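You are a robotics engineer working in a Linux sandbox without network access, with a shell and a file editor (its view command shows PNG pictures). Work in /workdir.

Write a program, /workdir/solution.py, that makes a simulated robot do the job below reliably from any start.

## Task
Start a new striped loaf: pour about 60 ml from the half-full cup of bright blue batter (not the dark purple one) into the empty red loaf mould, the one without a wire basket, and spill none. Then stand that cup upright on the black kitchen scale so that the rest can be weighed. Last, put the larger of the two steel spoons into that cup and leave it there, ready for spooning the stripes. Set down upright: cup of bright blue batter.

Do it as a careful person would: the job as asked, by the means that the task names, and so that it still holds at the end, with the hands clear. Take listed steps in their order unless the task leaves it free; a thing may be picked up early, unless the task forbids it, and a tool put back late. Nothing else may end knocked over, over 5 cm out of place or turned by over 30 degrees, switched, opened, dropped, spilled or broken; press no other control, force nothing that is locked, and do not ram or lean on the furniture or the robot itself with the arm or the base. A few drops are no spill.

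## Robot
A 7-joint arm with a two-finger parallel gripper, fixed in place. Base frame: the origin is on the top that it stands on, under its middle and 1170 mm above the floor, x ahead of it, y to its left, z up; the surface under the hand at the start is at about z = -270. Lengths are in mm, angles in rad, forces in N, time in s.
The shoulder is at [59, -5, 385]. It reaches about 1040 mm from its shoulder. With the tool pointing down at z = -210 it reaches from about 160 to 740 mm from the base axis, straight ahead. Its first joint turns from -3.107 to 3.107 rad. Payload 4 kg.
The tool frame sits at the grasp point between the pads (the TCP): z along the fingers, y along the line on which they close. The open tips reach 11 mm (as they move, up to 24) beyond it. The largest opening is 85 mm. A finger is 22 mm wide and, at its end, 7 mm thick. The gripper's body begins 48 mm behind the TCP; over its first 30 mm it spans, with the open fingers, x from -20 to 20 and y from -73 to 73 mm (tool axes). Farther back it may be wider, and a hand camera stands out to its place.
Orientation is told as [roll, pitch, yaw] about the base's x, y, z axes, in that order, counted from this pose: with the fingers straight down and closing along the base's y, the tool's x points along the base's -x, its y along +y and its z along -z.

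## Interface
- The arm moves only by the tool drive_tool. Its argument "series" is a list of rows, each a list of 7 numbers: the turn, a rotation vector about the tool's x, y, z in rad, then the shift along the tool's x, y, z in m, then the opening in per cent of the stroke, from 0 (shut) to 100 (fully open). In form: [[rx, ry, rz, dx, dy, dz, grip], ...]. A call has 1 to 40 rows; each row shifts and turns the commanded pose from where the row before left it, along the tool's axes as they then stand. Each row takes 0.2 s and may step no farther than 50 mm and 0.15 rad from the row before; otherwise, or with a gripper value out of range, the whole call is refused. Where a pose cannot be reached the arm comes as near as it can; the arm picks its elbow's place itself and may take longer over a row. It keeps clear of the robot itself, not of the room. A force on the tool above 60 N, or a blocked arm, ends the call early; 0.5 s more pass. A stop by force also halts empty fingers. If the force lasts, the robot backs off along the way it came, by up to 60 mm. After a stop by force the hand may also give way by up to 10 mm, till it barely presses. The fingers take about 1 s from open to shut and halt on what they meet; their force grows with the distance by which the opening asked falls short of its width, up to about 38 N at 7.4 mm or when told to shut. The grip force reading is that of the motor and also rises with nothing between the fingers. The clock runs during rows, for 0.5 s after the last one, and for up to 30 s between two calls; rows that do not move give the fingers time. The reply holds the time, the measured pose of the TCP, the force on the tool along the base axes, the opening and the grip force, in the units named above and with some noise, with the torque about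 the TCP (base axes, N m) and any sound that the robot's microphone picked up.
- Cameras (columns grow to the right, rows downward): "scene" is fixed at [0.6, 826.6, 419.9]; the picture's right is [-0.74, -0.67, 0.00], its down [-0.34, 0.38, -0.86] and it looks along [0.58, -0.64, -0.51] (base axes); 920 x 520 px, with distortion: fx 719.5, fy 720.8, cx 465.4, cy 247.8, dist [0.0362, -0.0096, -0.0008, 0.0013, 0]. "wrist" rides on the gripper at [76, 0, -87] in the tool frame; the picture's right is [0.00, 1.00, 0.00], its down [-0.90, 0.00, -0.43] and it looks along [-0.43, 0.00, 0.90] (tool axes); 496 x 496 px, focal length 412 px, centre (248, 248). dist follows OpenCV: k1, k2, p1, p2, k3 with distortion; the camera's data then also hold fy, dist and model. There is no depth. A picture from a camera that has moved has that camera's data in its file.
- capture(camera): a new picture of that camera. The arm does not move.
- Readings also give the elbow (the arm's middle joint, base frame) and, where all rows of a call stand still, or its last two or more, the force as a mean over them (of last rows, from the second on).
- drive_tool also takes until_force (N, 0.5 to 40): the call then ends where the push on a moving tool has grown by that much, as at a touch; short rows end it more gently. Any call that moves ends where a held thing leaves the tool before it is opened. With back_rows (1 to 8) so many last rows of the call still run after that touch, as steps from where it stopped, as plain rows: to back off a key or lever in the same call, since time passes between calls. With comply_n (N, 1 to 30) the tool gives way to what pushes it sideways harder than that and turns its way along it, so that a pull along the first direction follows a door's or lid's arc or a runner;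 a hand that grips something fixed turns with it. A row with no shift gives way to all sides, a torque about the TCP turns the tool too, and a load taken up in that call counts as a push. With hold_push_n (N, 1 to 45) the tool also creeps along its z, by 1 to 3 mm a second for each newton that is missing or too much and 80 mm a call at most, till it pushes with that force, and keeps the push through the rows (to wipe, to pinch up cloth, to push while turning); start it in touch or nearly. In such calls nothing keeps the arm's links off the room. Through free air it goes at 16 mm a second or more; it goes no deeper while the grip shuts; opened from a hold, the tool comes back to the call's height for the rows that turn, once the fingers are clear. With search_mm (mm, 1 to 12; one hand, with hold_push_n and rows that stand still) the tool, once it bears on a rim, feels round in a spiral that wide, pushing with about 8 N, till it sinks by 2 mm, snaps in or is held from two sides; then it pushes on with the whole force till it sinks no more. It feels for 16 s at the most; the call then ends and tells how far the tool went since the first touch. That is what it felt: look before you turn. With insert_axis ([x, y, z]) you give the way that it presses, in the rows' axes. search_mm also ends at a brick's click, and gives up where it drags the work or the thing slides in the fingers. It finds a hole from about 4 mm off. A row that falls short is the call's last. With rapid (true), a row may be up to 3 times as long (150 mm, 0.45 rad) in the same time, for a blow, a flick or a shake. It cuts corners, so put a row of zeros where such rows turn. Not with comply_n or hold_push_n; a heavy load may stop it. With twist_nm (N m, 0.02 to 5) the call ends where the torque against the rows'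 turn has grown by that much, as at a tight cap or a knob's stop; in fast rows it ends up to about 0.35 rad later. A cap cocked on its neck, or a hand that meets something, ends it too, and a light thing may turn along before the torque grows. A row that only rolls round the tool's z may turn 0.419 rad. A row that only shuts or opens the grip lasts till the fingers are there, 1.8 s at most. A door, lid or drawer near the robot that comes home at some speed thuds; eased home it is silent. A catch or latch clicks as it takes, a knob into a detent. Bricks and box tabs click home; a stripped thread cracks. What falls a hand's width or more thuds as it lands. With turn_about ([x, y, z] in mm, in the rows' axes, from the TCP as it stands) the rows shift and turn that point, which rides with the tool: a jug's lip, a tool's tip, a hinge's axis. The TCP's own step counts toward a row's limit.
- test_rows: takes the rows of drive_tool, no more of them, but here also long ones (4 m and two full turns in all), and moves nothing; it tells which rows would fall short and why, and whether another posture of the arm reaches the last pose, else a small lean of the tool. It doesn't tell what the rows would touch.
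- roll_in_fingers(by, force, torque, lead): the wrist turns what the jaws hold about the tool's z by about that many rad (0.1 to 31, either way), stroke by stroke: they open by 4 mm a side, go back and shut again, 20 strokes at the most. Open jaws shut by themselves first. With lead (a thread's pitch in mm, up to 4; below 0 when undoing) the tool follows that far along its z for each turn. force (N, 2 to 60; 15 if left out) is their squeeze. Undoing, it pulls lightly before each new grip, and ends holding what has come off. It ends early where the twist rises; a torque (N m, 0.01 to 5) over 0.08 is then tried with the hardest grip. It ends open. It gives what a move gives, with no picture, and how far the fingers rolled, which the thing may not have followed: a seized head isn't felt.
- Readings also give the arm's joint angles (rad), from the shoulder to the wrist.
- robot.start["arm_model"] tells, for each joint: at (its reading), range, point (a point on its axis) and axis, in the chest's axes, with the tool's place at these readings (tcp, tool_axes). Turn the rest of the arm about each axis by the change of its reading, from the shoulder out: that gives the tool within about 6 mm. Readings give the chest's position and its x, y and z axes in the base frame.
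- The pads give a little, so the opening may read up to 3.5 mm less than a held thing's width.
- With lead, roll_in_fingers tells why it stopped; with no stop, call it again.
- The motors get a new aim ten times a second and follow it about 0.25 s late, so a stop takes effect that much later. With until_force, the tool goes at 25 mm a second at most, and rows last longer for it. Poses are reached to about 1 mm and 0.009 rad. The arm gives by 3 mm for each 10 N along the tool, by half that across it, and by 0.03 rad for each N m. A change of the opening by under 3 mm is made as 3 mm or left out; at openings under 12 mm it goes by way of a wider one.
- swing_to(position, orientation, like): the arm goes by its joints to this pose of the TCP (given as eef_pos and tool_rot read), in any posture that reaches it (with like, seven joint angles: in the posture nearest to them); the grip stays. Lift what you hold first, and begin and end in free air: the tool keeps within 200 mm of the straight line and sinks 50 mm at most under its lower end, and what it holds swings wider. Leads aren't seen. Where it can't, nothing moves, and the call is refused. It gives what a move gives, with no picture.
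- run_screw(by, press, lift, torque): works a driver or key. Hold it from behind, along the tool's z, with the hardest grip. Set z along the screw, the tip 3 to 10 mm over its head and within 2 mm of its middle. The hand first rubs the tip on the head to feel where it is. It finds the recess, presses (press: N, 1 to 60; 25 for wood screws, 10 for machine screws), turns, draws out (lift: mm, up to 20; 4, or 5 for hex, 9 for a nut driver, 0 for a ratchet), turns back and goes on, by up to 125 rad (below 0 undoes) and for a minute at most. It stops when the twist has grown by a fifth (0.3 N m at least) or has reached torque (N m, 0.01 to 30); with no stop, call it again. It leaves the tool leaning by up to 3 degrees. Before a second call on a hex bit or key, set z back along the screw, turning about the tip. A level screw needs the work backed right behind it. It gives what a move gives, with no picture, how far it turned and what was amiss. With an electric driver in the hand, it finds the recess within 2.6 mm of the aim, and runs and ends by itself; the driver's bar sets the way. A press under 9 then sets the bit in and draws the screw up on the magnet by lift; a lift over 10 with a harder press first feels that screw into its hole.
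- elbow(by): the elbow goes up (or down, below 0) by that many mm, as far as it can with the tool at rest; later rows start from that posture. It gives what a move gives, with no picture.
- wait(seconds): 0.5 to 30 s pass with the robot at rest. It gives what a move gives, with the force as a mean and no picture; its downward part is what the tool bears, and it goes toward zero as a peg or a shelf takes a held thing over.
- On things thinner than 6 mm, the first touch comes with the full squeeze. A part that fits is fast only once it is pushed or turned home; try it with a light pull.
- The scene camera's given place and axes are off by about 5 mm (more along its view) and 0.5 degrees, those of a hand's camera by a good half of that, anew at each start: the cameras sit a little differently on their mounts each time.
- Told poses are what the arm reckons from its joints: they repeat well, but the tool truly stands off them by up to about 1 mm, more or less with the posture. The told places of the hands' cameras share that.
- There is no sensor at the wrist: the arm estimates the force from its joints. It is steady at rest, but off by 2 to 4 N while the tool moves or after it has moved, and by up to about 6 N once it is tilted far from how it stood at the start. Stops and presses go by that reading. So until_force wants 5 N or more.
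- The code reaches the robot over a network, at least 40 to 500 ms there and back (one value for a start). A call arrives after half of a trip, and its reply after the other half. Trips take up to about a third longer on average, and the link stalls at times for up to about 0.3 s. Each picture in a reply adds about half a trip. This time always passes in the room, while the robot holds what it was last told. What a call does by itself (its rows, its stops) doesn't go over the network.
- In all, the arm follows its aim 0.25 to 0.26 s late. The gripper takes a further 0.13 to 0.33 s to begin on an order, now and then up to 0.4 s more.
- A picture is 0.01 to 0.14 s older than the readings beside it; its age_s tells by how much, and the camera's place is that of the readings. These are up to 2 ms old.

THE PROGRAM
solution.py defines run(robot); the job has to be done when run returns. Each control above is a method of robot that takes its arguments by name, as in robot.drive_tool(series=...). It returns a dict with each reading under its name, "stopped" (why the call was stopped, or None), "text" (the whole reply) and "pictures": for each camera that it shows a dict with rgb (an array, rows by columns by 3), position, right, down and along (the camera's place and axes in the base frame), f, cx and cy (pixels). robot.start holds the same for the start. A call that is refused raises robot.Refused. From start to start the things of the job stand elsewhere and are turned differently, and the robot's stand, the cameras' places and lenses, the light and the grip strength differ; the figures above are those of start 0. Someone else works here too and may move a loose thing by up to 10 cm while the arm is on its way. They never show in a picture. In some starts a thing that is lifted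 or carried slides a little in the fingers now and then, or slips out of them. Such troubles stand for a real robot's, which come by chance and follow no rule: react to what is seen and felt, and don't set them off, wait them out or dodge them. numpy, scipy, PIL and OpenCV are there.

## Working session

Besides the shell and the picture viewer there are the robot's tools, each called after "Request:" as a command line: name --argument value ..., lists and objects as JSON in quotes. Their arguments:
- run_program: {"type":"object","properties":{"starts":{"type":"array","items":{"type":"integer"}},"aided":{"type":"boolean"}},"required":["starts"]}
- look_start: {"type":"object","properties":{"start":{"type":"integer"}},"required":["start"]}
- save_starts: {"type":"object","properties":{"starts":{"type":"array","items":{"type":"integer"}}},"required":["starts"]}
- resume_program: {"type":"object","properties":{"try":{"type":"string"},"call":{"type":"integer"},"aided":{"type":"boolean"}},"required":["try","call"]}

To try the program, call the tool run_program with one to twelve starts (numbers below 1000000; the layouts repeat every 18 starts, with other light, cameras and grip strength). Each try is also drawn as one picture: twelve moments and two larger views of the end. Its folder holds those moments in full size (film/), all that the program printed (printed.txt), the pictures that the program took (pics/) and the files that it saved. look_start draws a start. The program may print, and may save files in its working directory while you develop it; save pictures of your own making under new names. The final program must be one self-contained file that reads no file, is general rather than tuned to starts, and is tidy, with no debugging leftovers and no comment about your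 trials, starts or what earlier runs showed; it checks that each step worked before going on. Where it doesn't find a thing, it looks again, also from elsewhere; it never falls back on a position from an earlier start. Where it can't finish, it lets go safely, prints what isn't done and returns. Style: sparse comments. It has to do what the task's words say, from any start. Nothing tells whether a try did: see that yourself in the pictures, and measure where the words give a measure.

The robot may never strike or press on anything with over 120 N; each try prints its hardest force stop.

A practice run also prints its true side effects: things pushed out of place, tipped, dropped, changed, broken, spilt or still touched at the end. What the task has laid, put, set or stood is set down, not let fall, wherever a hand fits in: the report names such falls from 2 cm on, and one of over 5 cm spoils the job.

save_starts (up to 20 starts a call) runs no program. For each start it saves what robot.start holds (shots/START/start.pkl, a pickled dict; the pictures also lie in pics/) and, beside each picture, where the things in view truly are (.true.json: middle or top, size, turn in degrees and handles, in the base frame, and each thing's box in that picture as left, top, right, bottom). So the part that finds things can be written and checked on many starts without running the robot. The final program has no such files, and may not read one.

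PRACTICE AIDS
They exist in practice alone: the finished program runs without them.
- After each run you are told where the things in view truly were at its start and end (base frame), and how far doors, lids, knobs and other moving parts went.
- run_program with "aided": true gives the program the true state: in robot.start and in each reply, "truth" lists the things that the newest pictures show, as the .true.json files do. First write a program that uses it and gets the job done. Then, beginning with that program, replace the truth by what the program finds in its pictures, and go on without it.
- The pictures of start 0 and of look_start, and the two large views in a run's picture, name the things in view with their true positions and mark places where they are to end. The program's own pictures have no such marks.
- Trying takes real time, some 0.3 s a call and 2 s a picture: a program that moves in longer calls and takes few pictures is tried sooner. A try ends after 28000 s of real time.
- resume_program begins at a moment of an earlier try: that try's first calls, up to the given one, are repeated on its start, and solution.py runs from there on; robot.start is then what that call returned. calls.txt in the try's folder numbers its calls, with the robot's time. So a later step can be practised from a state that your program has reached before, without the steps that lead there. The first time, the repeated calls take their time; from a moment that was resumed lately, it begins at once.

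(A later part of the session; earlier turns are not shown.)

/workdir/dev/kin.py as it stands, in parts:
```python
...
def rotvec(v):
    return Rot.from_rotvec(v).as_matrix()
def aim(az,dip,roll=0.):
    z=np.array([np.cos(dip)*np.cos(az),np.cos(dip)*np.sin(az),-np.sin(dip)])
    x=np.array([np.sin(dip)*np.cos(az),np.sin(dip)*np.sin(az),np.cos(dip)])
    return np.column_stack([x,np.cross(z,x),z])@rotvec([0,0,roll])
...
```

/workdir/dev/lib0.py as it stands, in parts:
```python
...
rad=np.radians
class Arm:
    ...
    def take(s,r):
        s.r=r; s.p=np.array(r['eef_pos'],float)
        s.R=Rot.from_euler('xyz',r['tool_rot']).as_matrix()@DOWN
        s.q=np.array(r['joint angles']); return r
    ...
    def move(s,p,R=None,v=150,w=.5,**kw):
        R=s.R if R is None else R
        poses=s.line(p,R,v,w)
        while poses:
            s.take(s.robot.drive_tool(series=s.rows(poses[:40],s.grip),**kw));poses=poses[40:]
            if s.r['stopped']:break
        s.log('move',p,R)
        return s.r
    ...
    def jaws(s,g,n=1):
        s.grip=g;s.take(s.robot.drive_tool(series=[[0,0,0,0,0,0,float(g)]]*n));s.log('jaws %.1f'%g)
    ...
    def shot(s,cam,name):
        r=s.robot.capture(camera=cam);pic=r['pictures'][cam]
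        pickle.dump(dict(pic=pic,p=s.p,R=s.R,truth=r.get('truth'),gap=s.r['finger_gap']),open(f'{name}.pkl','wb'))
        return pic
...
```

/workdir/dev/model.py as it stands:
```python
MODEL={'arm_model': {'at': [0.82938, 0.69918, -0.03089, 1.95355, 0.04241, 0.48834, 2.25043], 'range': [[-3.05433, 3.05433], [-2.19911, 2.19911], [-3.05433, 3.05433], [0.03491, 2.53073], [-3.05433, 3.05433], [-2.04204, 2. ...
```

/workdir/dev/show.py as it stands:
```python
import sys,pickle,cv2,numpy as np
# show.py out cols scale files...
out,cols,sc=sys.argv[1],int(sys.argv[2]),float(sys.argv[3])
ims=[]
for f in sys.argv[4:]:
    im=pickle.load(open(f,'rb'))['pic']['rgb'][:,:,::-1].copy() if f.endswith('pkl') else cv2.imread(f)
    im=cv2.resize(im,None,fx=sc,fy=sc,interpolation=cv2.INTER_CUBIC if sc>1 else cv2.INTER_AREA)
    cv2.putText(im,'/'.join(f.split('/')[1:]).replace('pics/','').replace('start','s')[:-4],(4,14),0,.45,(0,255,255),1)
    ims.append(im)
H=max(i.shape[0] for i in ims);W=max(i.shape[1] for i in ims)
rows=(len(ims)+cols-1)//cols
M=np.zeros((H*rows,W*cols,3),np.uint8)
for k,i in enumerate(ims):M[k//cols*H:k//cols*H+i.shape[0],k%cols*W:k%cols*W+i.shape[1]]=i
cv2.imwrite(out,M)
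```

View /workdir/dev/v.png

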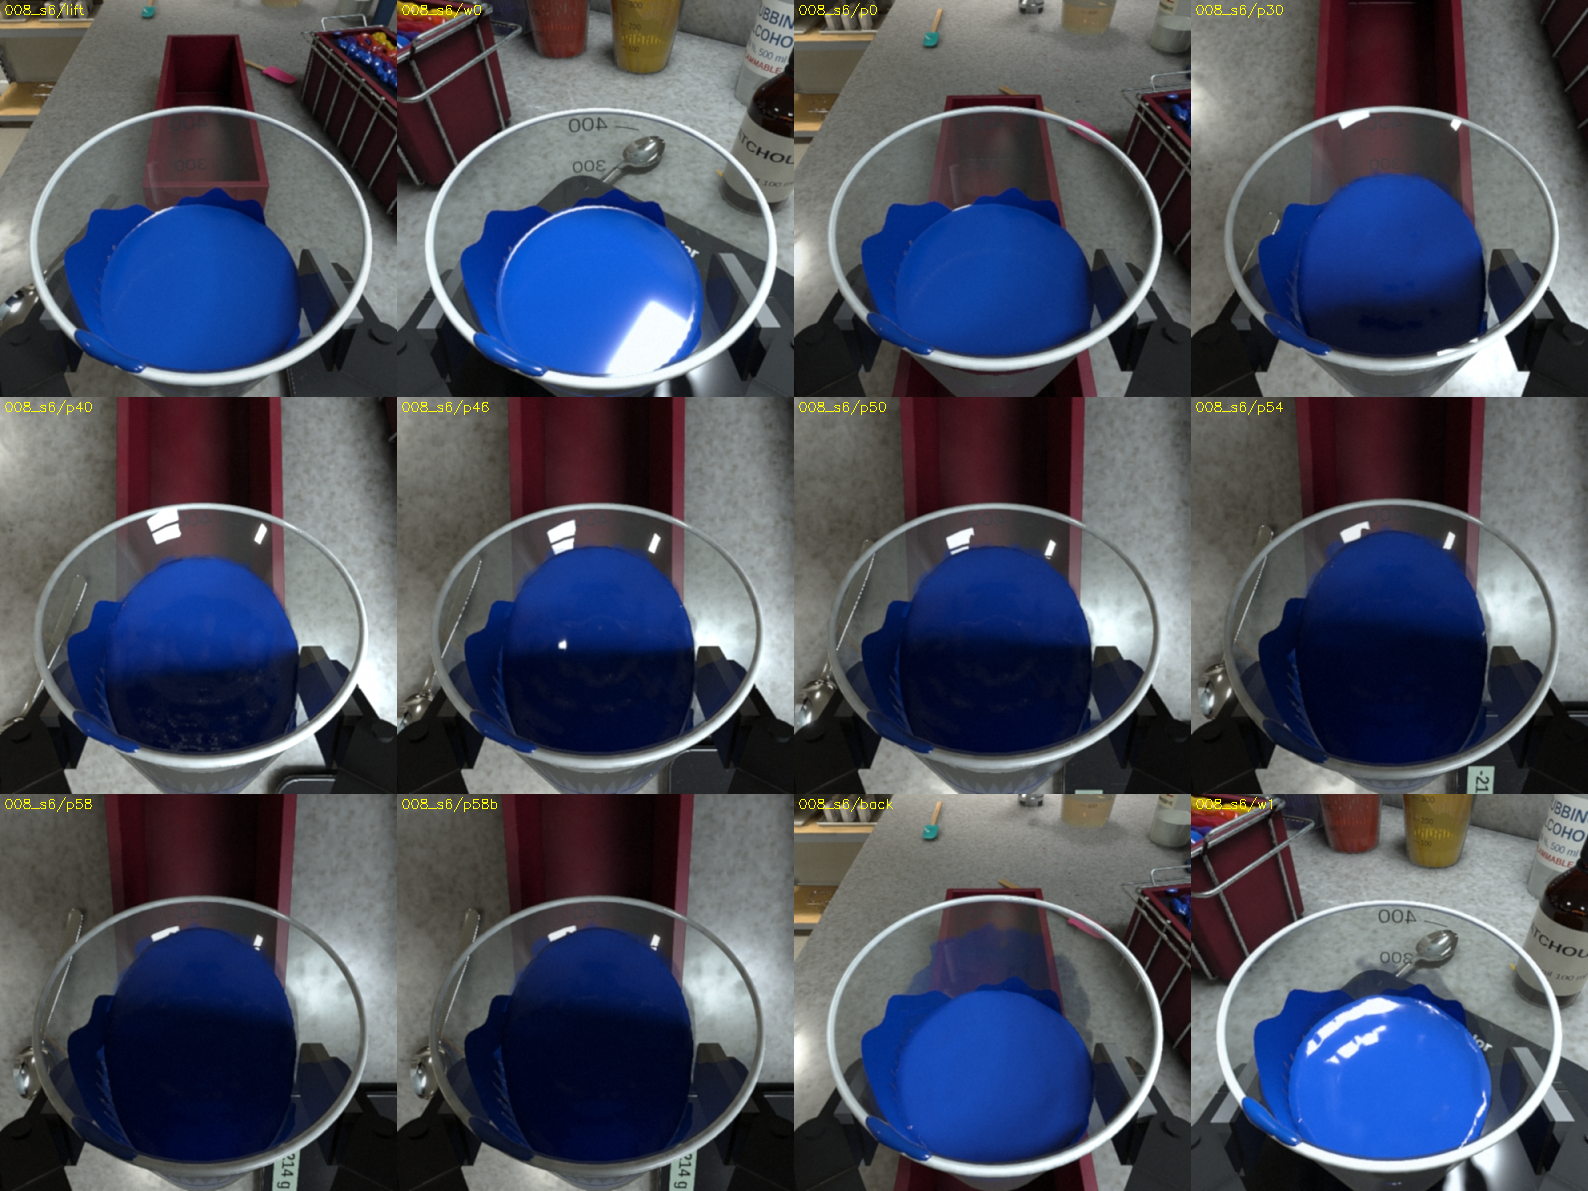

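View /workdir/dev/v2.png

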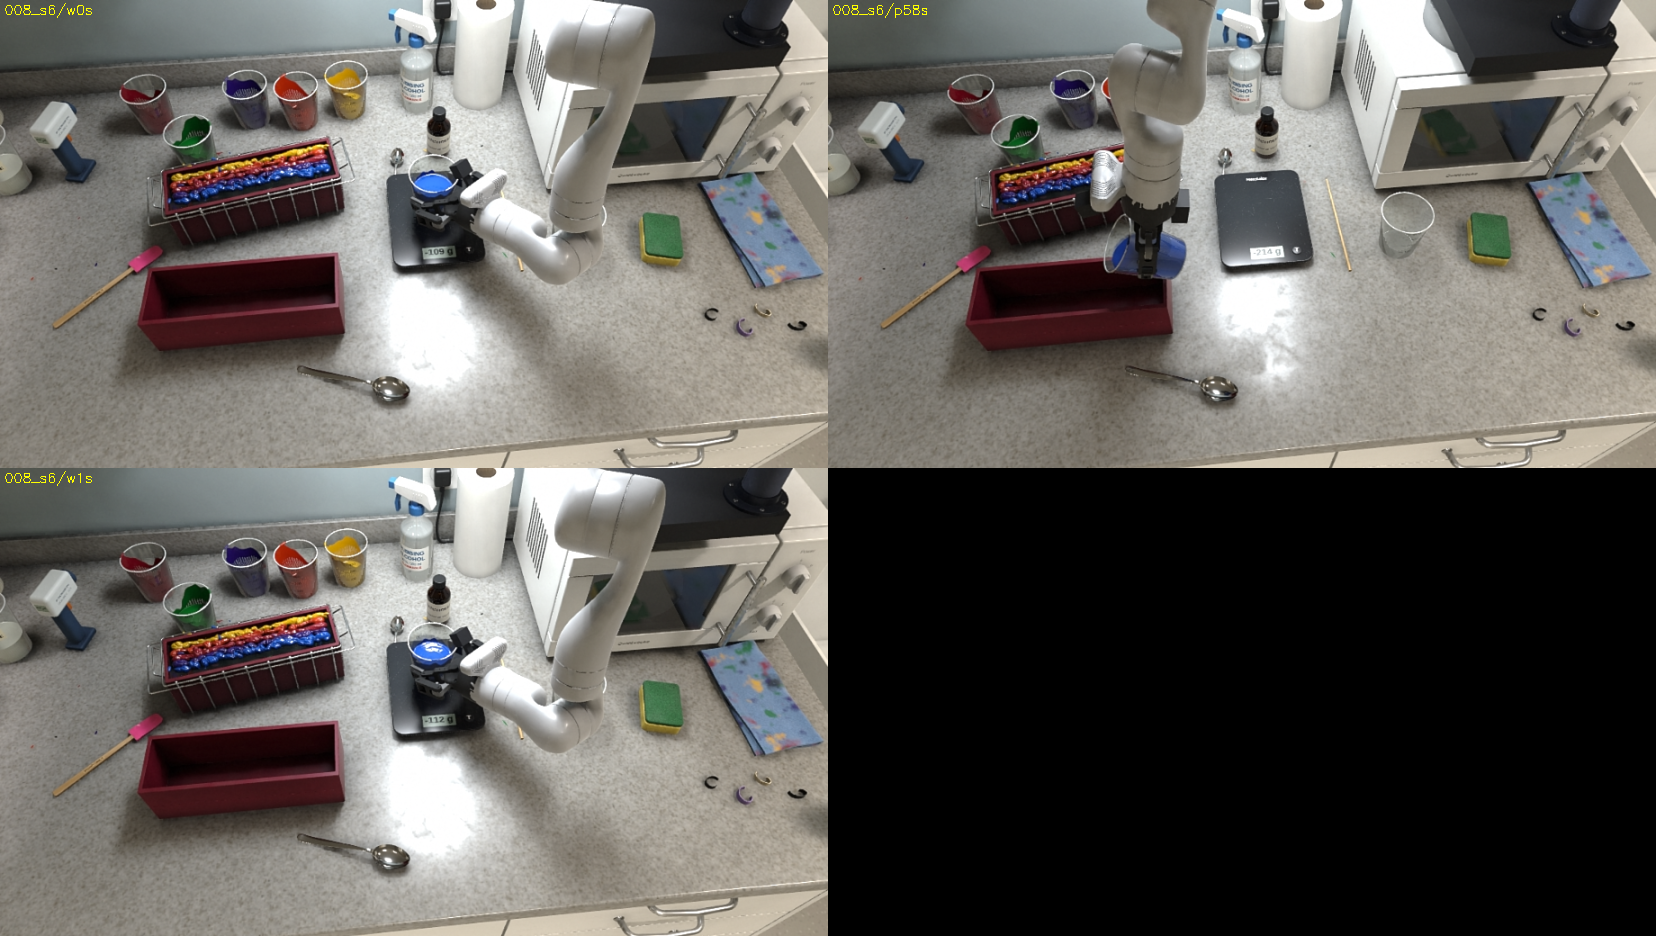

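```bash
cd /workdir; cat > dev/vis0.py <<'E'
import numpy as np,cv2,pickle
from scipy.ndimage import map_coordinates,gaussian_filter1d
from scipy.optimize import least_squares
from scipy.spatial.transform import Rotation as Rot
np.set_printoptions(precision=2,suppress=True,linewidth=170)
def load(f):return pickle.load(open(f,'rb'))
class View:
    def __init__(s,pic):
        s.rgb=pic['rgb'];s.o=np.array(pic['position'],float)
        s.A=np.array([pic['right'],pic['down'],pic['along']],float)
        s.f=pic['f'];s.c=np.array([pic['cx'],pic['cy']])-.5
    def px(s,X):
        x=(np.asarray(X)-s.o)@s.A.T
        return s.f*x[...,:2]/np.maximum(x[...,2:],1)+s.c
    def depth(s,X):return (np.asarray(X)-s.o)@s.A[2]
    def ray(s,uv):
        x=(np.asarray(uv,float)-s.c)/s.f
        return np.concatenate([x,np.ones_like(x[...,:1])],-1)@s.A
    def on(s,uv,z):
        d=s.ray(uv);return s.o+d*((z-s.o[2])/d[...,2:])
def samp(im,uv):
    return map_coordinates(im,[uv[...,1],uv[...,0]],order=1,mode='nearest')
def circle(c,n,r,t):
    e1=np.cross([0,1,0],n);e1/=np.linalg.norm(e1);e2=np.cross(n,e1)
    return c+r*(np.cos(t)[:,None]*e1+np.sin(t)[:,None]*e2)
def rim_points(v,c,n,r,span):
    t=np.linspace(0,2*np.pi,180,endpoint=False)
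    X=circle(c,n,r,t);uv=v.px(X);tg=np.roll(uv,-1,0)-np.roll(uv,1,0);tg/=np.linalg.norm(tg,axis=1)[:,None]
    nr=np.c_[tg[:,1],-tg[:,0]];w=np.maximum(1.1*v.f/v.depth(X),.9)
    g=cv2.GaussianBlur(v.rgb.min(2).astype(np.float32),(0,0),.7)
    s=np.arange(-span,span+.1,.5)
    at=lambda k:samp(g,uv[:,None]+nr[:,None]*(s[None]+k*w[:,None])[...,None])
    mid=(at(-.6)+at(0)+at(.6))/3
    sc=np.minimum(mid-at(-1.7),mid-at(1.7))+.25*(2*mid-at(-1.7)-at(1.7))
    k=sc.argmax(1);pts=uv+nr*s[k][:,None]
    ok=(sc.max(1)>12)&(pts>4).all(1)&(pts<491).all(1)
    return pts[ok]
def rim_res(v,pts,c,n,r):
    d=v.ray(pts);X=v.o+d*(((c-v.o)@n)/(d@n))[:,None]
    q=X-c;near=c+r*q/np.linalg.norm(q,axis=1)[:,None]
    tg=v.px(near+np.cross(n,near-c)*1e-3)-v.px(near);tg/=np.linalg.norm(tg,axis=1)[:,None]
    e=pts-v.px(near);return e[:,0]*tg[:,1]-e[:,1]*tg[:,0]
def fit_rim(v,c,n,r,spans=(25,10,4),tilt=True):
    c=np.array(c,float);n=np.array(n,float)
    for sp in spans:
        pts=rim_points(v,c,n,r,sp)
        e1=np.cross([0,1,0],n);e1/=np.linalg.norm(e1);e2=np.cross(n,e1)
        def un(x):
            m=n+(x[3]*e1+x[4]*e2)/50*tilt;return c+x[:3],m/np.linalg.norm(m)
        o=least_squares(lambda x:np.r_[rim_res(v,pts,*un(x),r),x*.02],np.zeros(5),loss='cauchy',f_scale=max(sp/6,.7))
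        c,n=un(o.x)
    e=rim_res(v,pts,c,n,r)
    return c,n,pts,np.mean(np.abs(e)<1.2)*len(pts)/180
E
cat > dev/g1.py <<'E'
import sys;sys.path.insert(0,'dev')
from vis0 import *
for r in (42,43,44):
  for f in ['survey','side1','in0','in1']:
    d=load(f'runs/007_start6/{f}.pkl');v=View(d['pic'])
    c,n,pts,q=fit_rim(v,[469,373,-171],[0,0,1],r,tilt=f!='survey')
    print(r,f,c,n*57.3,q)
for f in 'lift w0 p0 p30 p40 p46 p50 p54 p58 p58b back w1'.split():
    d=load(f'runs/008_start6/{f}.pkl');v=View(d['pic'])
    a=np.radians(22);R=d['R'];up=R@[np.cos(a),0,-np.sin(a)];fw=R@[np.sin(a),0,np.cos(a)]
    c,n,pts,q=fit_rim(v,d['p']+up*43+fw*5,up,43)
    B=np.array([fw,R[:,1],up])
    print(f,B@(c-d['p']),B@n*57.3,'tilt',np.degrees(np.arccos(n[2])).round(2),q)
E
python3 dev/g1.py
```

```text
42 survey [ 466.7   371.33 -158.67] [ 0.   0.  57.3] 0.9444444444444444
42 side1 [ 463.05  371.74 -171.32] [ 0.17  0.81 57.29] 0.95
42 in0 [ 467.64  372.46 -172.99] [ 0.48  1.05 57.29] 0.85
42 in1 [ 468.58  373.02 -174.52] [-1.25  0.97 57.28] 0.85
43 survey [ 467.3   370.63 -166.48] [ 0.   0.  57.3] 0.9444444444444444
43 side1 [ 466.24  371.72 -173.58] [ 0.16  0.8  57.29] 0.95
43 in0 [ 469.    372.44 -174.48] [ 0.48  1.02 57.29] 0.8277777777777777
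43 in1 [ 469.96  372.98 -176.06] [-1.2   0.88 57.28] 0.8555555555555555
44 survey [ 467.89  369.95 -174.2 ] [ 0.   0.  57.3] 0.9444444444444444
44 side1 [ 469.5   371.71 -175.88] [ 0.16  0.8  57.29] 0.95
44 in0 [ 470.36  372.4  -175.99] [ 0.48  0.94 57.29] 0.85
44 in1 [ 471.36  373.   -177.67] [-1.29  0.81 57.28] 0.8611111111111112
lift [ 6.68  0.52 37.12] [-1.95 -0.75 57.26] tilt 2.05 0.8
w0 [ 6.11  2.31 39.07] [-1.   -0.37 57.29] tilt 1.09 0.8777777777777778
p0 [ 8.1   0.73 36.94] [-0.63 -0.45 57.29] tilt 0.69 0.9222222222222223
p30 [ 8.59  0.71 37.12] [-0.35 -0.85 57.29] tilt 29.56 0.7277777777777777
p40 [ 8.43  0.88 36.95] [-0.14 -1.05 57.29] tilt 39.8 0.7166666666666667
p46 [ 8.38  0.52 36.67] [-0.03 -1.15 57.29] tilt 46.11 0.7166666666666667
p50 [ 8.37  0.66 36.86] [ 0.05 -1.29 57.29] tilt 49.95 0.6444444444444444
p54 [ 7.15  0.59 37.41] [-2.6  -2.02 57.21] tilt 51.62 0.5222222222222223
p58 [ 7.48  0.53 37.26] [-2.35 -1.82 57.22] tilt 55.34 0.4888888888888889
p58b [ 7.44  0.52 37.26] [-2.4  -1.78 57.22] tilt 55.3 0.5
back [ 7.68  0.34 36.78] [-4.53 -0.65 57.12] tilt 4.38 0.9333333333333333
w1 [ 7.84  0.87 38.53] [-0.79 -0.53 57.29] tilt 1.06 0.9222222222222223
```

```bash
cd /workdir; cat >> dev/vis0.py <<'E'
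RR=43.6
def wall(depth,r0=42.6,k=.09):return r0-k*depth
def volume(n,drop,r0=42.6,k=.09,D=97.):
    # liquid under the level plane that lies drop below the rim's centre
    d=np.linspace(0,D,195);r=wall(d,r0,k);s=max(np.hypot(n[0],n[1]),1e-6)
    x=np.clip((drop-d*n[2])/s/r,-1,1)
    return np.trapezoid(r*r*(np.arccos(x)-x*np.sqrt(1-x*x)),d)/1000
def shore(c,n,drop,t,fw,r0=42.6,k=.09):
    e1=fw-n*(fw@n);e1/=np.linalg.norm(e1);e2=np.cross(n,e1)
    u=np.cos(t)[:,None]*e1+np.sin(t)[:,None]*e2
    d=(drop+r0*u[:,2])/(n[2]+k*u[:,2])
    return c+u*wall(d,r0,k)[:,None]-n*d[:,None],d
E
cat > dev/g2.py <<'E'
import sys;sys.path.insert(0,'dev')
from vis0 import *
ims=[]
for f in 'lift w0 p0 p30 p40 p46 p50 p54 p58 back w1'.split():
    d=load(f'runs/008_start6/{f}.pkl');v=View(d['pic'])
    a=np.radians(22);R=d['R'];up=R@[np.cos(a),0,-np.sin(a)];fw=R@[np.sin(a),0,np.cos(a)]
    c,n,pts,q=fit_rim(v,d['p']+up*38+fw*8,up,RR)
    im=cv2.GaussianBlur(v.rgb.astype(np.float32),(0,0),1)
    out=[]
    for lo,hi in ((-110,-60),(-60,-20),(-20,20),(20,60),(60,110)):
        t=np.radians(np.linspace(lo,hi,30));ds=np.arange(20,65,.2)
        P=np.array([[samp(im[...,ch],v.px(shore(c,n,x,t,fw)[0])) for ch in range(3)] for x in ds])
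        G=np.linalg.norm(P[4:]-P[:-4],axis=1);G=np.minimum(G,20).mean(1)
        G[ds[2:-2]<RR*np.hypot(n[0],n[1])+3]=0
        x=ds[2:-2][G.argmax()];out.append((round(x,1),round(volume(n,x))))
    print(f,'tilt',np.degrees(np.arccos(n[2])).round(1),[(float(a),b) for a,b in out])
    o=v.rgb[:,:,::-1].copy();o=np.uint8(255*(o/255.)**.6)
    for p in v.px(shore(c,n,out[2][0],np.linspace(-3.14,3.14,60),fw)[0]):cv2.circle(o,tuple(np.round(p).astype(int)),1,(0,255,255),-1)
    for p in v.px(circle(c,n,RR,np.linspace(0,6.28,60))):cv2.circle(o,tuple(np.round(p).astype(int)),1,(0,255,0),-1)
    ims.append(o)
cv2.imwrite('dev/v.png',np.vstack([np.hstack([ims[i] for i in (0,3,5)]),np.hstack([ims[i] for i in (7,8,9)])]))
E
python3 dev/g2.py
```

```text
lift tilt 2.1 [(47.6, 202), (47.0, 205), (46.6, 207), (46.6, 207), (22.8, 324)]
w0 tilt 1.1 [(47.4, 203), (46.6, 207), (45.8, 211), (45.6, 212), (48.0, 201)]
p0 tilt 0.7 [(47.0, 205), (47.6, 202), (47.4, 203), (47.4, 203), (48.0, 201)]
p30 tilt 29.6 [(45.8, 182), (44.8, 187), (44.8, 187), (43.8, 192), (45.0, 186)]
p40 tilt 39.8 [(38.8, 195), (41.4, 179), (41.8, 177), (40.4, 185), (38.4, 197)]
p46 tilt 46.1 [(36.8, 186), (38.4, 175), (40.8, 160), (37.2, 183), (35.8, 192)]
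p50 tilt 49.9 [(36.4, 173), (38.4, 159), (42.0, 135), (38.4, 159), (63.8, 31)]
p54 tilt 51.6 [(37.2, 159), (37.6, 156), (39.2, 145), (38.0, 154), (40.2, 139)]
p58 tilt 55.4 [(39.0, 129), (39.0, 129), (40.2, 121), (39.0, 129), (39.0, 129)]
back tilt 4.4 [(46.0, 209), (44.8, 215), (44.0, 219), (45.4, 212), (22.8, 323)]
w1 tilt 1.0 [(48.2, 200), (46.2, 209), (45.0, 214), (44.8, 215), (46.8, 206)]
```

View /workdir/dev/v.png

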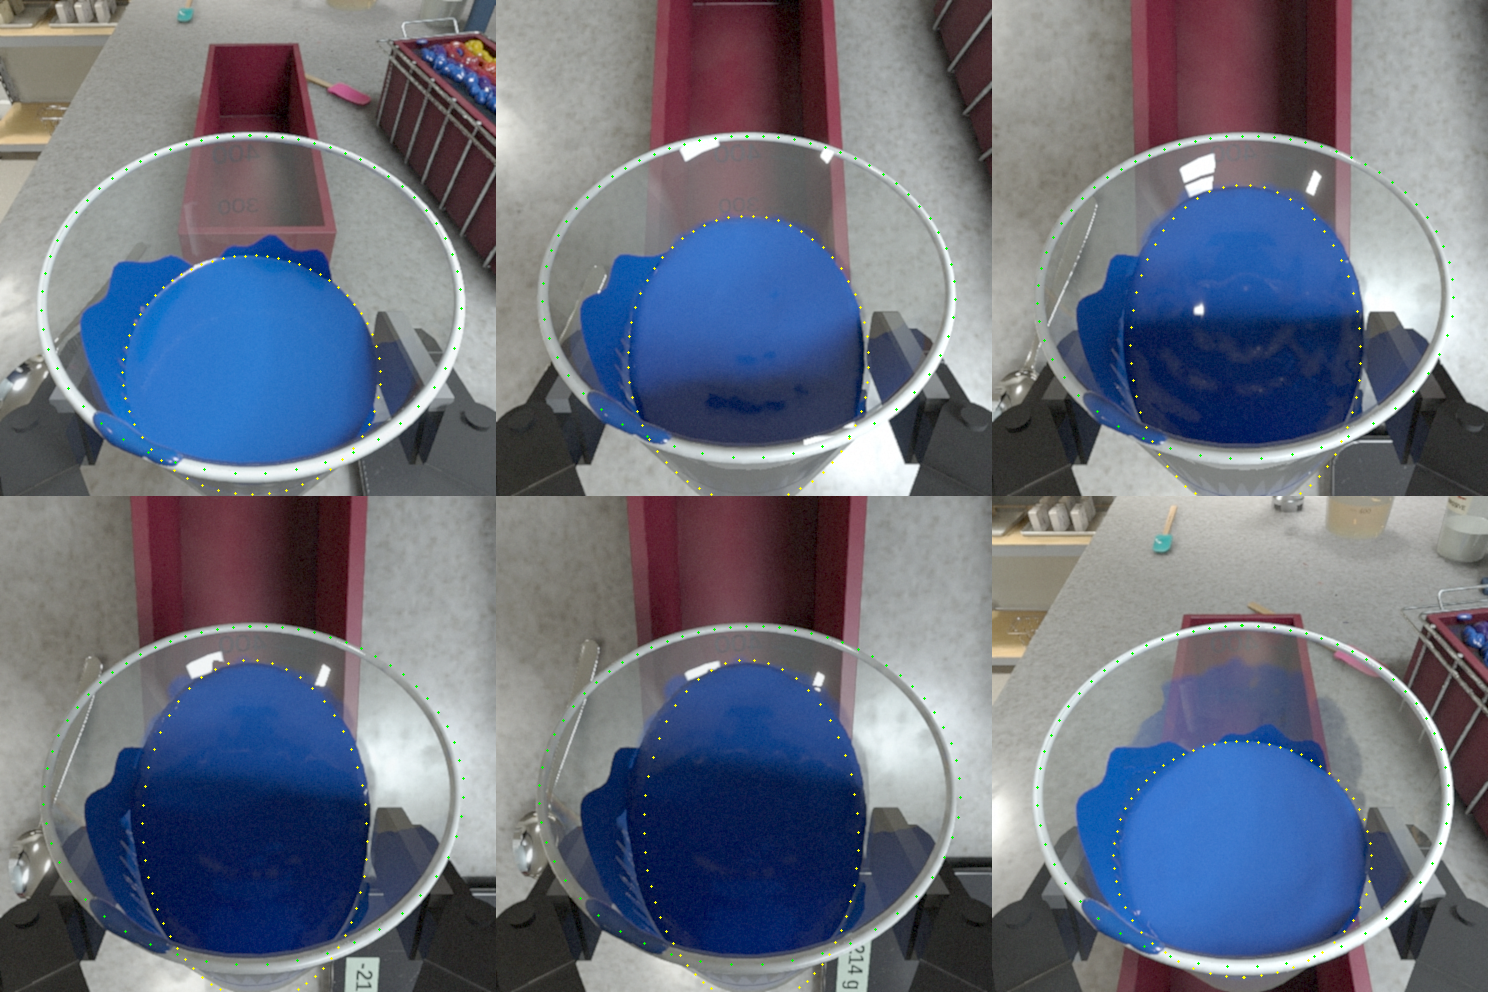

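```bash
cd /workdir; tail -n +22 runs/008_start6/calls.txt | tr '\n' ';'; cat > dev/e5.py <<'E'
def weigh(a,name):
    R=aim(rad(-55),rad(22));c=np.array([420,182,-195.])-5*np.array([np.cos(rad(-55)),np.sin(rad(-55)),0])
    a.move(c+[0,0,60],R,v=100,w=.4);a.move(c+[0,0,.5],R,v=40)
    a.jaws(100,3);a.robot.wait(seconds=1.5);a.shot('scene',name+'s');a.shot('wrist',name)
    return c,R
def run(robot):
    a=Arm(robot);a.grip=71/.85;a.log=lambda *x:None
    R0=aim(0,rad(22))
    lip=np.array([5+44,0,44.]);L=np.array([680,370,-100.])
    for t in (61,64,67,70,73):
        T=rotvec([0,rad(t),0])
        a.move(L-T@lip,T@R0,v=50,w=.15);a.shot('wrist',f'p{t}a');a.take(robot.wait(seconds=4));a.shot('wrist',f'p{t}b')
        print(t,a.r['clock'],a.r['wrist_force'],a.r['finger_gap'],[l for l in a.r['text'].split('\n') if 'sound' in l or 'hear' in l])
    a.shot('scene','ps')
    a.move(L-lip+[0,0,50],R0,v=60,w=.3);a.take(robot.wait(seconds=1));a.shot('wrist','back')
    a.move([500,330,-70],R0)
    c,R=weigh(a,'w1')
    a.move(c-R[:,2]*80,R,v=50);robot.wait(seconds=5);a.shot('scene','w2s')
    print(a.r['truth'] if 'truth' in a.r else '')
E
cat dev/model.py dev/kin.py dev/lib0.py dev/e5.py > solution.py
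```

```text
22 45.9 s drive_tool;23 49.4 s drive_tool;24 54.8 s drive_tool;25 55.3 s capture;26 61.8 s drive_tool;27 64.8 s wait;28 65.2 s capture;29 68.2 s drive_tool;30 71.1 s wait;31 71.5 s capture;32 74.0 s drive_tool;33 77.0 s wait;34 77.4 s capture;35 79.3 s drive_tool;36 82.4 s wait;37 82.8 s capture;38 84.8 s drive_tool;39 87.7 s wait;40 88.2 s capture;41 90.1 s drive_tool;42 93.3 s wait;43 93.7 s capture;44 94.3 s capture;45 100.5 s wait;46 100.9 s capture;47 107.4 s drive_tool;48 109.3 s wait;49 109.7 s capture;50 112.3 s drive_tool;51 116.8 s drive_tool;52 120.2 s drive_tool;53 122.1 s drive_tool;54 124.6 s wait;55 125.1 s capture;56 125.7 s capture;
```

Request:
resume_program --try "008_start6" --call 46 --aided true

```text
start 6: the program ran to its end; ended at 177 s after 34 calls; force stops 0; side effects: none; picture: runs/009_start6/film.png
truly, at the start (base frame, mm): cup of blue batter middle [469.0, 373.0, -220.0], turned 88.0 degrees; empty loaf mould middle [750.0, 370.0, -222.0], turned 180.0 degrees; kitchen scale pan top [420.0, 182.0, -251.0], turned 180.0 degrees; spoon middle [586.0, 508.0, -261.0], turned 160.0 degrees; empty mixing cup middle [175.0, 280.0, -220.0], turned 180.0 degrees; soap trimming middle [-31.0, 447.0, -266.0], turned -155.0 degrees
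truly, at the end (base frame, mm): cup of blue batter middle [423.0, 179.0, -201.0], turned 30.0 degrees; empty loaf mould middle [750.0, 370.0, -222.0], turned 180.0 degrees; spoon middle [586.0, 508.0, -261.0], turned 160.0 degrees; kitchen scale tare button middle [365.0, 286.0, -251.0], slid to -0.0 (shut 0.0, open 2.0); kitchen scale middle [420.0, 200.0, -260.0], turned 180.0 degrees; swirl stick middle [275.0, 220.0, -267.0], turned -89.0 degrees; empty mixing cup middle [175.0, 280.0, -220.0], turned 180.0 degrees; lid middle [390.0, 20.0, -161.0], turned 170.0 degrees; bottle of patchouli oil middle [390.0, 20.0, -213.0], turned 170.0 degrees; teaspoon middle [485.0, 79.0, -263.0], turned -100.0 degrees; microwave door middle [16.0, 142.0, -129.0], turned to 0.0 degrees (shut 0.0, open 100.0); sponge middle [10.0, 295.0, -254.0]; alcohol spray middle [428.0, -135.0, -158.0], turned 150.0 degrees; wire basket middle [752.0, 135.0, -213.0], turned -169.0 degrees; rainbow soap loaf middle [750.0, 134.0, -218.0]; loaf mould middle [750.0, 135.0, -217.0], turned -169.0 degrees
truly, parts that move: alcohol spray trigger turns from 0 (shut) to 20 (open) degrees: -0 at the start, -0 to -0 on the way, -0 at the end; kitchen scale tare button slides from 0 (shut) to 2 (open) mm: -0 at the start, -0 to -0 on the way, -0 at the end; microwave door turns from 0 (shut) to 100 (open) degrees: 0 at the start, 0 to 0 on the way, 0 at the end
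y loaf mould', 'centre': [750.0, 370.0, -222.0], 'size': [308.0, 104.0, 95.0], 'yaw': 180.0, 'tilt': 0, 'foot_top_z': [-270.0, -175.0]}, {'name': 'spoon', 'centre': [586.0, 508.0, -261.0], 'size': [189.0, 39.0, 18.0], 'yaw': 160.0, 'tilt': 0, 'foot_top_z': [-270.0, -252.0], 'handles': [[611.0, 499.0, -262.0]]}, {'name': 'kitchen scale tare button', 'centre': [365.0, 286.0, -251.0], 'handles': [[365.0, 286.0, -249.0]], 'moves': 'slides', 'axis': [0.01, 0.0, -1.0], 'now': -0.0, 'shut_open': [0.0, 2.0]}, {'name': 'kitchen scale', 'centre': [420.0, 200.0, -260.0], 'size': [170.0, 220.0, 18.0], 'yaw': 180.0, 'tilt': 1, 'foot_top_z': [-270.0, -250.0]}, {'name': 'swirl stick', 'centre': [275.0, 220.0, -267.0], 'size': [220.0, 6.0, 6.0], 'yaw': -89.0, 'tilt': 0, 'foot_top_z': [-270.0, -264.0]}, {'name': 'empty mixing cup', 'centre': [175.0, 280.0, -220.0], 'size': [88.0, 86.0, 100.0], 'yaw': 180.0, 'tilt': 0, 'foot_top_z': [-270.0, -170.0]}, {'name': 'lid', 'centre': [390.0, 20.0, -161.0], 'size': [26.0, 26.0, 16.0], 'yaw': 170.0, 'tilt': 0, 'foot_top_z': [-169.0, -153.0]}, {'name': 'bottle of patchouli oil', 'centre': [390.0, 20.0, -213.0], 'size': [48.0, 48.0, 113.0], 'yaw': 170.0, 'tilt': 0, 'foot_top_z': [-270.0, -157.0]}, {'name': 'teaspoon', 'centre': [485.0, 79.0, -263.0], 'size': [140.0, 29.0, 14.0], 'yaw': -100.0, 'tilt': 7, 'foot_top_z': [-272.0, -254.0], 'handles': [[488.0, 98.0, -263.0]]}, {'name': 'microwave door', 'centre': [16.0, 142.0, -129.0], 'handles': [[-129.0, 194.0, -129.0]], 'moves': 'turns', 'axis': [0.0, 0.0, -1.0], 'pivot': [188.0, 156.0, -135.0], 'now': 0.0, 'shut_open': [0.0, 100.0]}, {'name': 'sponge', 'centre': [10.0, 295.0, -254.0], 'corners': [[27.0, 244.0, -267.0], [51.0, 331.0, -267.0], [-7.0, 346.0, -267.0], [-30.0, 259.0, -241.0]], 'top_z': -238.0},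 {'name': 'alcohol spray', 'centre': [428.0, -135.0, -158.0], 'size': [98.0, 70.0, 225.0], 'yaw': 150.0, 'tilt': 0, 'foot_top_z': [-270.0, -45.0]}, {'name': 'wire basket', 'centre': [752.0, 135.0, -213.0], 'size': [370.0, 118.0, 114.0], 'yaw': -169.0, 'tilt': 0, 'foot_top_z': [-270.0, -156.0], 'handles': [[914.0, 173.0, -157.0], [577.0, 107.0, -157.0]]}, {'name': 'rainbow soap loaf', 'centre': [750.0, 134.0, -218.0], 'corners': [[614.0, 64.0, -228.0], [903.0, 120.0, -228.0], [886.0, 205.0, -228.0], [597.0, 150.0, -228.0]], 'top_z': -169.0}, {'name': 'loaf mould', 'centre': [750.0, 135.0, -217.0], 'size': [308.0, 104.0, 95.0], 'yaw': -169.0, 'tilt': 0, 'foot_top_z': [-264.0, -169.0]}]
```

```bash
cd /workdir; d=$(ls -d runs/009*); python3 dev/show.py dev/v.png 4 .8 $d/{p61a,p61b,p64a,p64b,p67a,p67b,p70a,p70b,p73a,p73b,back,w1}.pkl; python3 - <<E
import cv2,pickle,numpy as np
im=cv2.imread('dev/v.png');im=np.uint8(255*(im/255.)**.7)
r=[pickle.load(open(f'$d/{n}.pkl','rb'))['pic']['rgb'][100:360,100:629,::-1] for n in ('ps','w1s','w2s')]
r=np.hstack(r);M=np.zeros((im.shape[0]+260,im.shape[1],3),np.uint8);M[:im.shape[0]]=im;M[im.shape[0]:,:r.shape[1]]=r
cv2.imwrite('dev/v.png',M)
E
```

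```text
(no output)
```

View /workdir/dev/v.png

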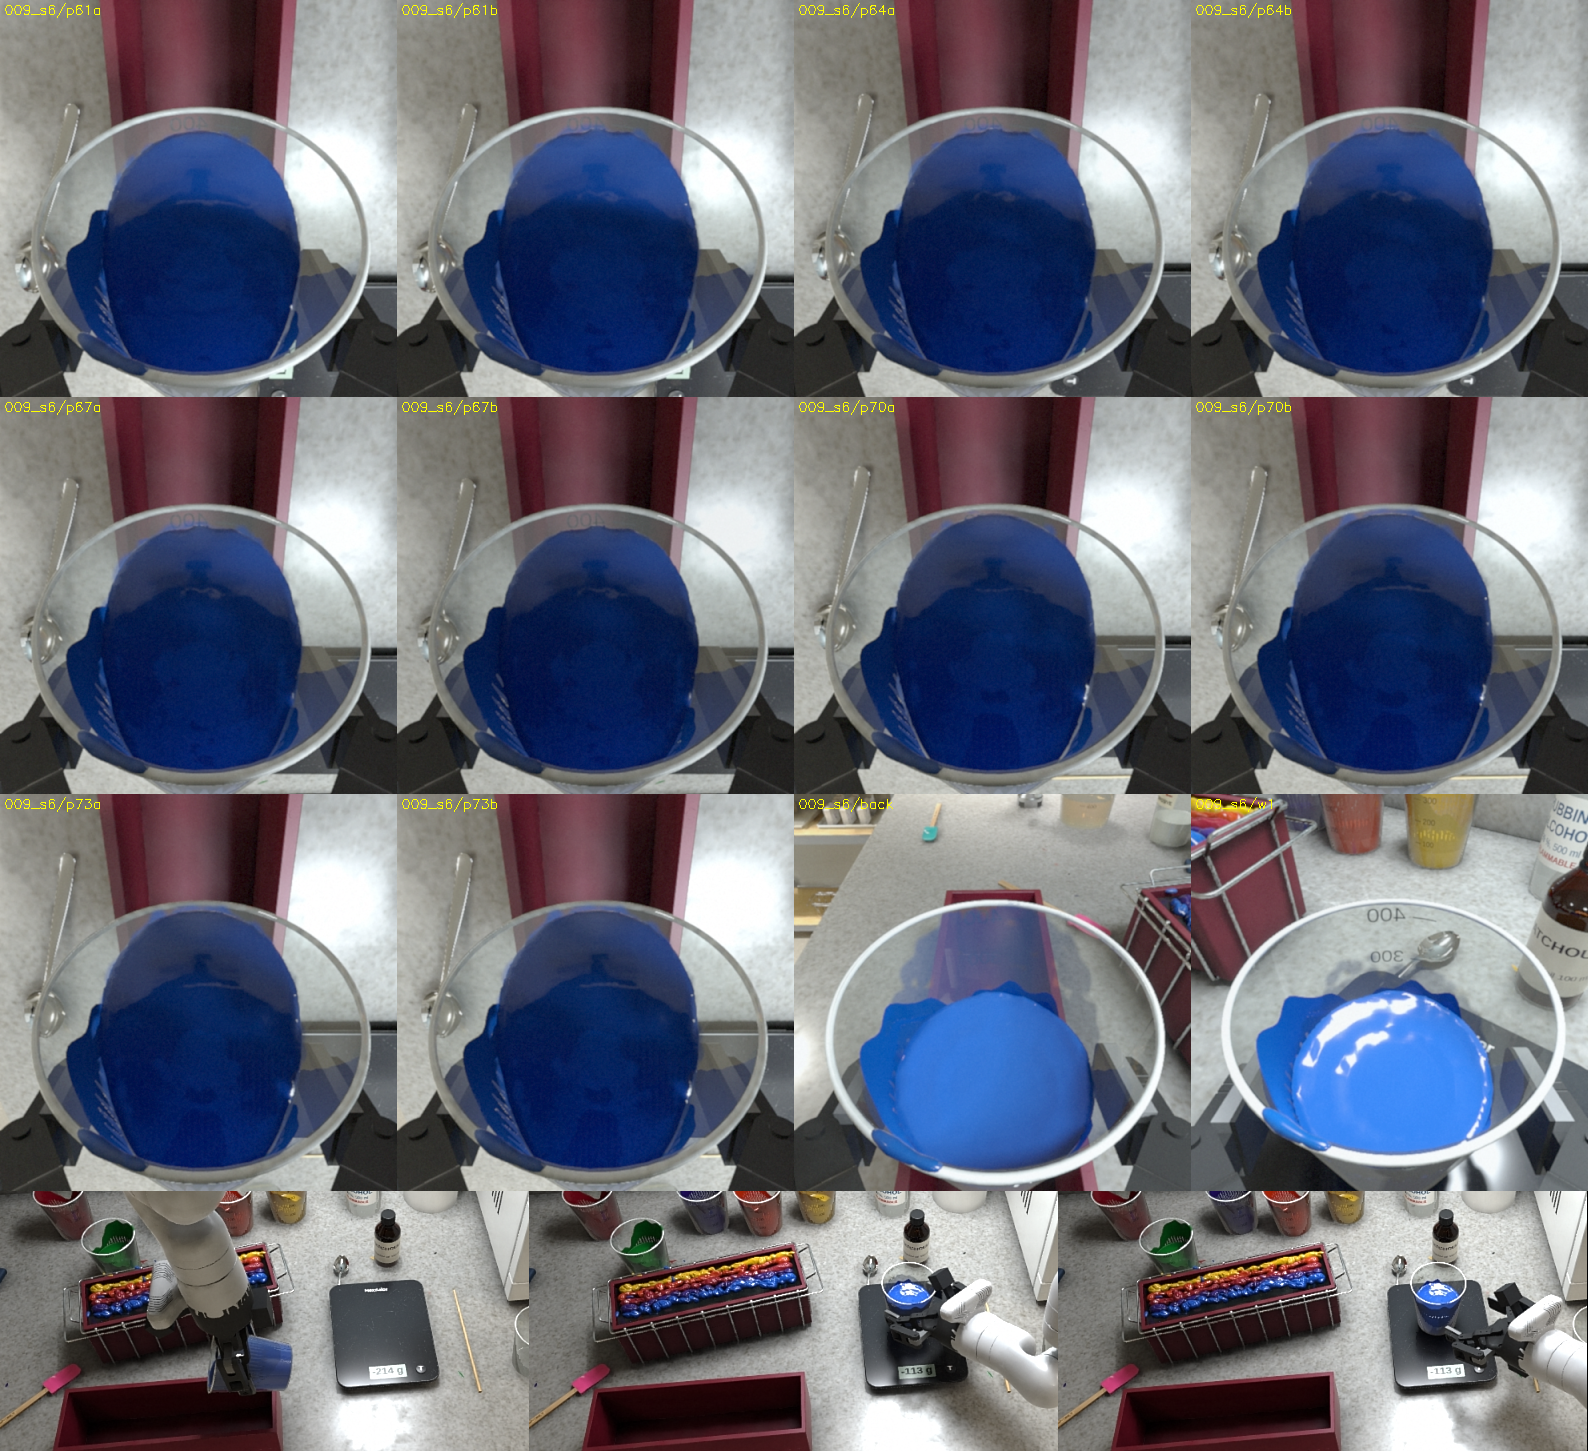

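```bash
cd /workdir
cat > dev/e6.py <<'E'
TG=rad(22)
def pourpose(L,az,tp,al,sgn=1):
    c=(np.cos(al)-np.sin(TG)*np.sin(tp))/(np.cos(TG)*np.cos(tp))
    R=aim(az,tp,sgn*np.arccos(np.clip(c,-1,1)))
    n=R@[np.cos(TG),0,-np.sin(TG)];fw=R@[np.sin(TG),0,np.cos(TG)]
    dn=np.array([0,0,-1.])+n*n[2];dn/=np.linalg.norm(dn)
    return L-dn*44-n*41-fw*7,R
def weigh(a,name):
    R=aim(rad(-55),rad(22));c=np.array([420,182,-195.])-5*np.array([np.cos(rad(-55)),np.sin(rad(-55)),0])
    a.move(c+[0,0,60],R,v=100,w=.4);a.move(c+[0,0,.5],R,v=40)
    a.jaws(100,3);a.robot.wait(seconds=1.5);a.shot('scene',name+'s');a.shot('wrist',name)
    return c,R
def run(robot):
    a=Arm(robot);a.grip=68/.85;a.jaws(a.grip,2);lg=a.log;a.log=lambda *x:None
    L=np.array([720,380,-140.])
    for t in (20,45,60,66,70,73,76,79,82,85,88,91):
        p,R=pourpose(L+[0,0,max(0,80-t)*1.4],rad(20),rad(25),rad(t))
        a.move(p,R,v=60,w=.2);a.take(robot.wait(seconds=1.5))
        if t>60:a.shot('wrist',f'p{t}')
        if t>72:a.shot('scene',f's{t}')
        print(t,a.r['clock'],a.r['wrist_force'],a.r['finger_gap'],a.q.round(2),[l for l in a.r['text'].split('\n') if 'sound' in l or 'hear' in l])
    for t in (70,40,10):
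        a.move(*pourpose(L+[0,0,max(0,80-t)*1.4],rad(20),rad(25),rad(t)),v=80,w=.4)
    R0=aim(rad(20),TG)
    a.move(a.p,R0);a.take(robot.wait(seconds=1));a.shot('wrist','back')
    a.move([500,330,-70],aim(0,TG));a.shot('wrist','back2')
    c,R=weigh(a,'w1')
    a.move(c-R[:,2]*80,R,v=50);a.move(a.p+[0,0,150]);a.move([640,370,0],aim(0,rad(65)));a.shot('wrist','mould')
E
cat dev/model.py dev/kin.py dev/lib0.py dev/e6.py > solution.py
```

```text
(no output)
```

Request:
resume_program --try "008_start6" --call 25

```text
start 6: the program ran to its end; ended at 167 s after 59 calls; force stops 0; side effects: none; picture: runs/010_start6/film.png
truly, at the start (base frame, mm): cup of blue batter middle [469.0, 373.0, -220.0], turned 88.0 degrees; empty loaf mould middle [750.0, 370.0, -222.0], turned 180.0 degrees; kitchen scale pan top [420.0, 182.0, -251.0], turned 180.0 degrees; spoon middle [586.0, 508.0, -261.0], turned 160.0 degrees; empty mixing cup middle [175.0, 280.0, -220.0], turned 180.0 degrees; soap trimming middle [-31.0, 447.0, -266.0], turned -155.0 degrees
truly, at the end (base frame, mm): cup of blue batter middle [418.0, 183.0, -201.0], turned 30.0 degrees; empty loaf mould middle [750.0, 370.0, -222.0], turned 180.0 degrees; spoon middle [586.0, 508.0, -261.0], turned 160.0 degrees; wire basket middle [752.0, 135.0, -213.0], turned -169.0 degrees; rainbow soap loaf middle [750.0, 134.0, -218.0]; loaf mould middle [750.0, 135.0, -217.0], turned -169.0 degrees; kitchen scale middle [420.0, 200.0, -260.0], turned 180.0 degrees; kitchen scale tare button middle [365.0, 286.0, -251.0], slid to -0.0 (shut 0.0, open 2.0); teaspoon middle [485.0, 79.0, -263.0], turned -100.0 degrees
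truly, parts that move: alcohol spray trigger turns from 0 (shut) to 20 (open) degrees: -0 at the start, -0 to -0 on the way, -0 at the end; kitchen scale tare button slides from 0 (shut) to 2 (open) mm: -0 at the start, -0 to -0 on the way, -0 at the end; microwave door turns from 0 (shut) to 100 (open) degrees: 0 at the start, 0 to 0 on the way, 0 at the end
jaws 80.0 56.9 [630.7 369.3 -94.2]  q [ 1.03  1.7   0.18  1.3  -1.09 -0.96  0.04] F [1.2, 3.3, -5.6] [-0.07, 0.03, -0.23] gap 76.4 20.4 None []
20 63.4 [-0.1, 1.0, -5.3] 76.4 [ 0.83  1.64  0.16  1.26 -0.49 -0.86 -0.42] []
45 70.3 [1.0, 2.7, -5.1] 76.9 [ 0.72  1.67 -0.02  1.19 -0.46 -0.88 -0.7 ] []
60 76.0 [-1.4, 2.1, -5.2] 76.9 [ 0.65  1.69 -0.13  1.15 -0.41 -0.89 -0.89] []
66 80.3 [0.7, 2.4, -5.2] 76.9 [ 0.62  1.7  -0.18  1.14 -0.39 -0.91 -0.97] []
70 85.1 [1.3, 1.1, -4.9] 76.9 [ 0.61  1.71 -0.2   1.14 -0.37 -0.92 -1.03] []
73 89.8 [0.1, 2.7, -5.4] 76.9 [ 0.59  1.71 -0.22  1.13 -0.36 -0.92 -1.06] []
76 95.1 [0.6, 1.2, -5.1] 76.9 [ 0.57  1.72 -0.25  1.13 -0.33 -0.92 -1.12] []
79 101.1 [0.7, 1.7, -5.1] 76.9 [ 0.56  1.73 -0.26  1.12 -0.32 -0.92 -1.16] []
82 106.5 [0.1, 1.0, -7.0] 76.9 [ 0.55  1.73 -0.29  1.13 -0.32 -0.93 -1.19] []
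85 111.8 [1.0, 2.8, -4.5] 76.9 [ 0.52  1.73 -0.31  1.14 -0.29 -0.94 -1.25] []
88 117.1 [0.7, 2.8, -5.4] 76.9 [ 0.51  1.73 -0.34  1.15 -0.28 -0.94 -1.29] []
91 123.1 [1.3, 2.0, -5.5] 76.9 [ 0.5   1.72 -0.34  1.16 -0.28 -0.94 -1.34] []
```

```bash
cd /workdir; d=$(ls -d runs/010*); python3 dev/show.py dev/v.png 4 .8 $d/{p66,p70,p73,p76,p79,p82,p85,p88,p91,back,w1,mould}.pkl; python3 - <<E
import cv2,pickle,numpy as np
im=cv2.imread('dev/v.png');im=np.uint8(255*(im/255.)**.7)
r=[pickle.load(open(f'$d/{n}.pkl','rb'))['pic']['rgb'][200:420,130:394,::-1] for n in ('s76','s79','s82','s85','s88')]+[pickle.load(open(f'$d/w1s.pkl','rb'))['pic']['rgb'][150:370,330:594,::-1]]
r=np.hstack(r);M=np.zeros((im.shape[0]+220,im.shape[1],3),np.uint8);M[:im.shape[0]]=im;M[im.shape[0]:,:r.shape[1]]=r
cv2.imwrite('dev/v.png',M)
E
```

```text
(no output)
```

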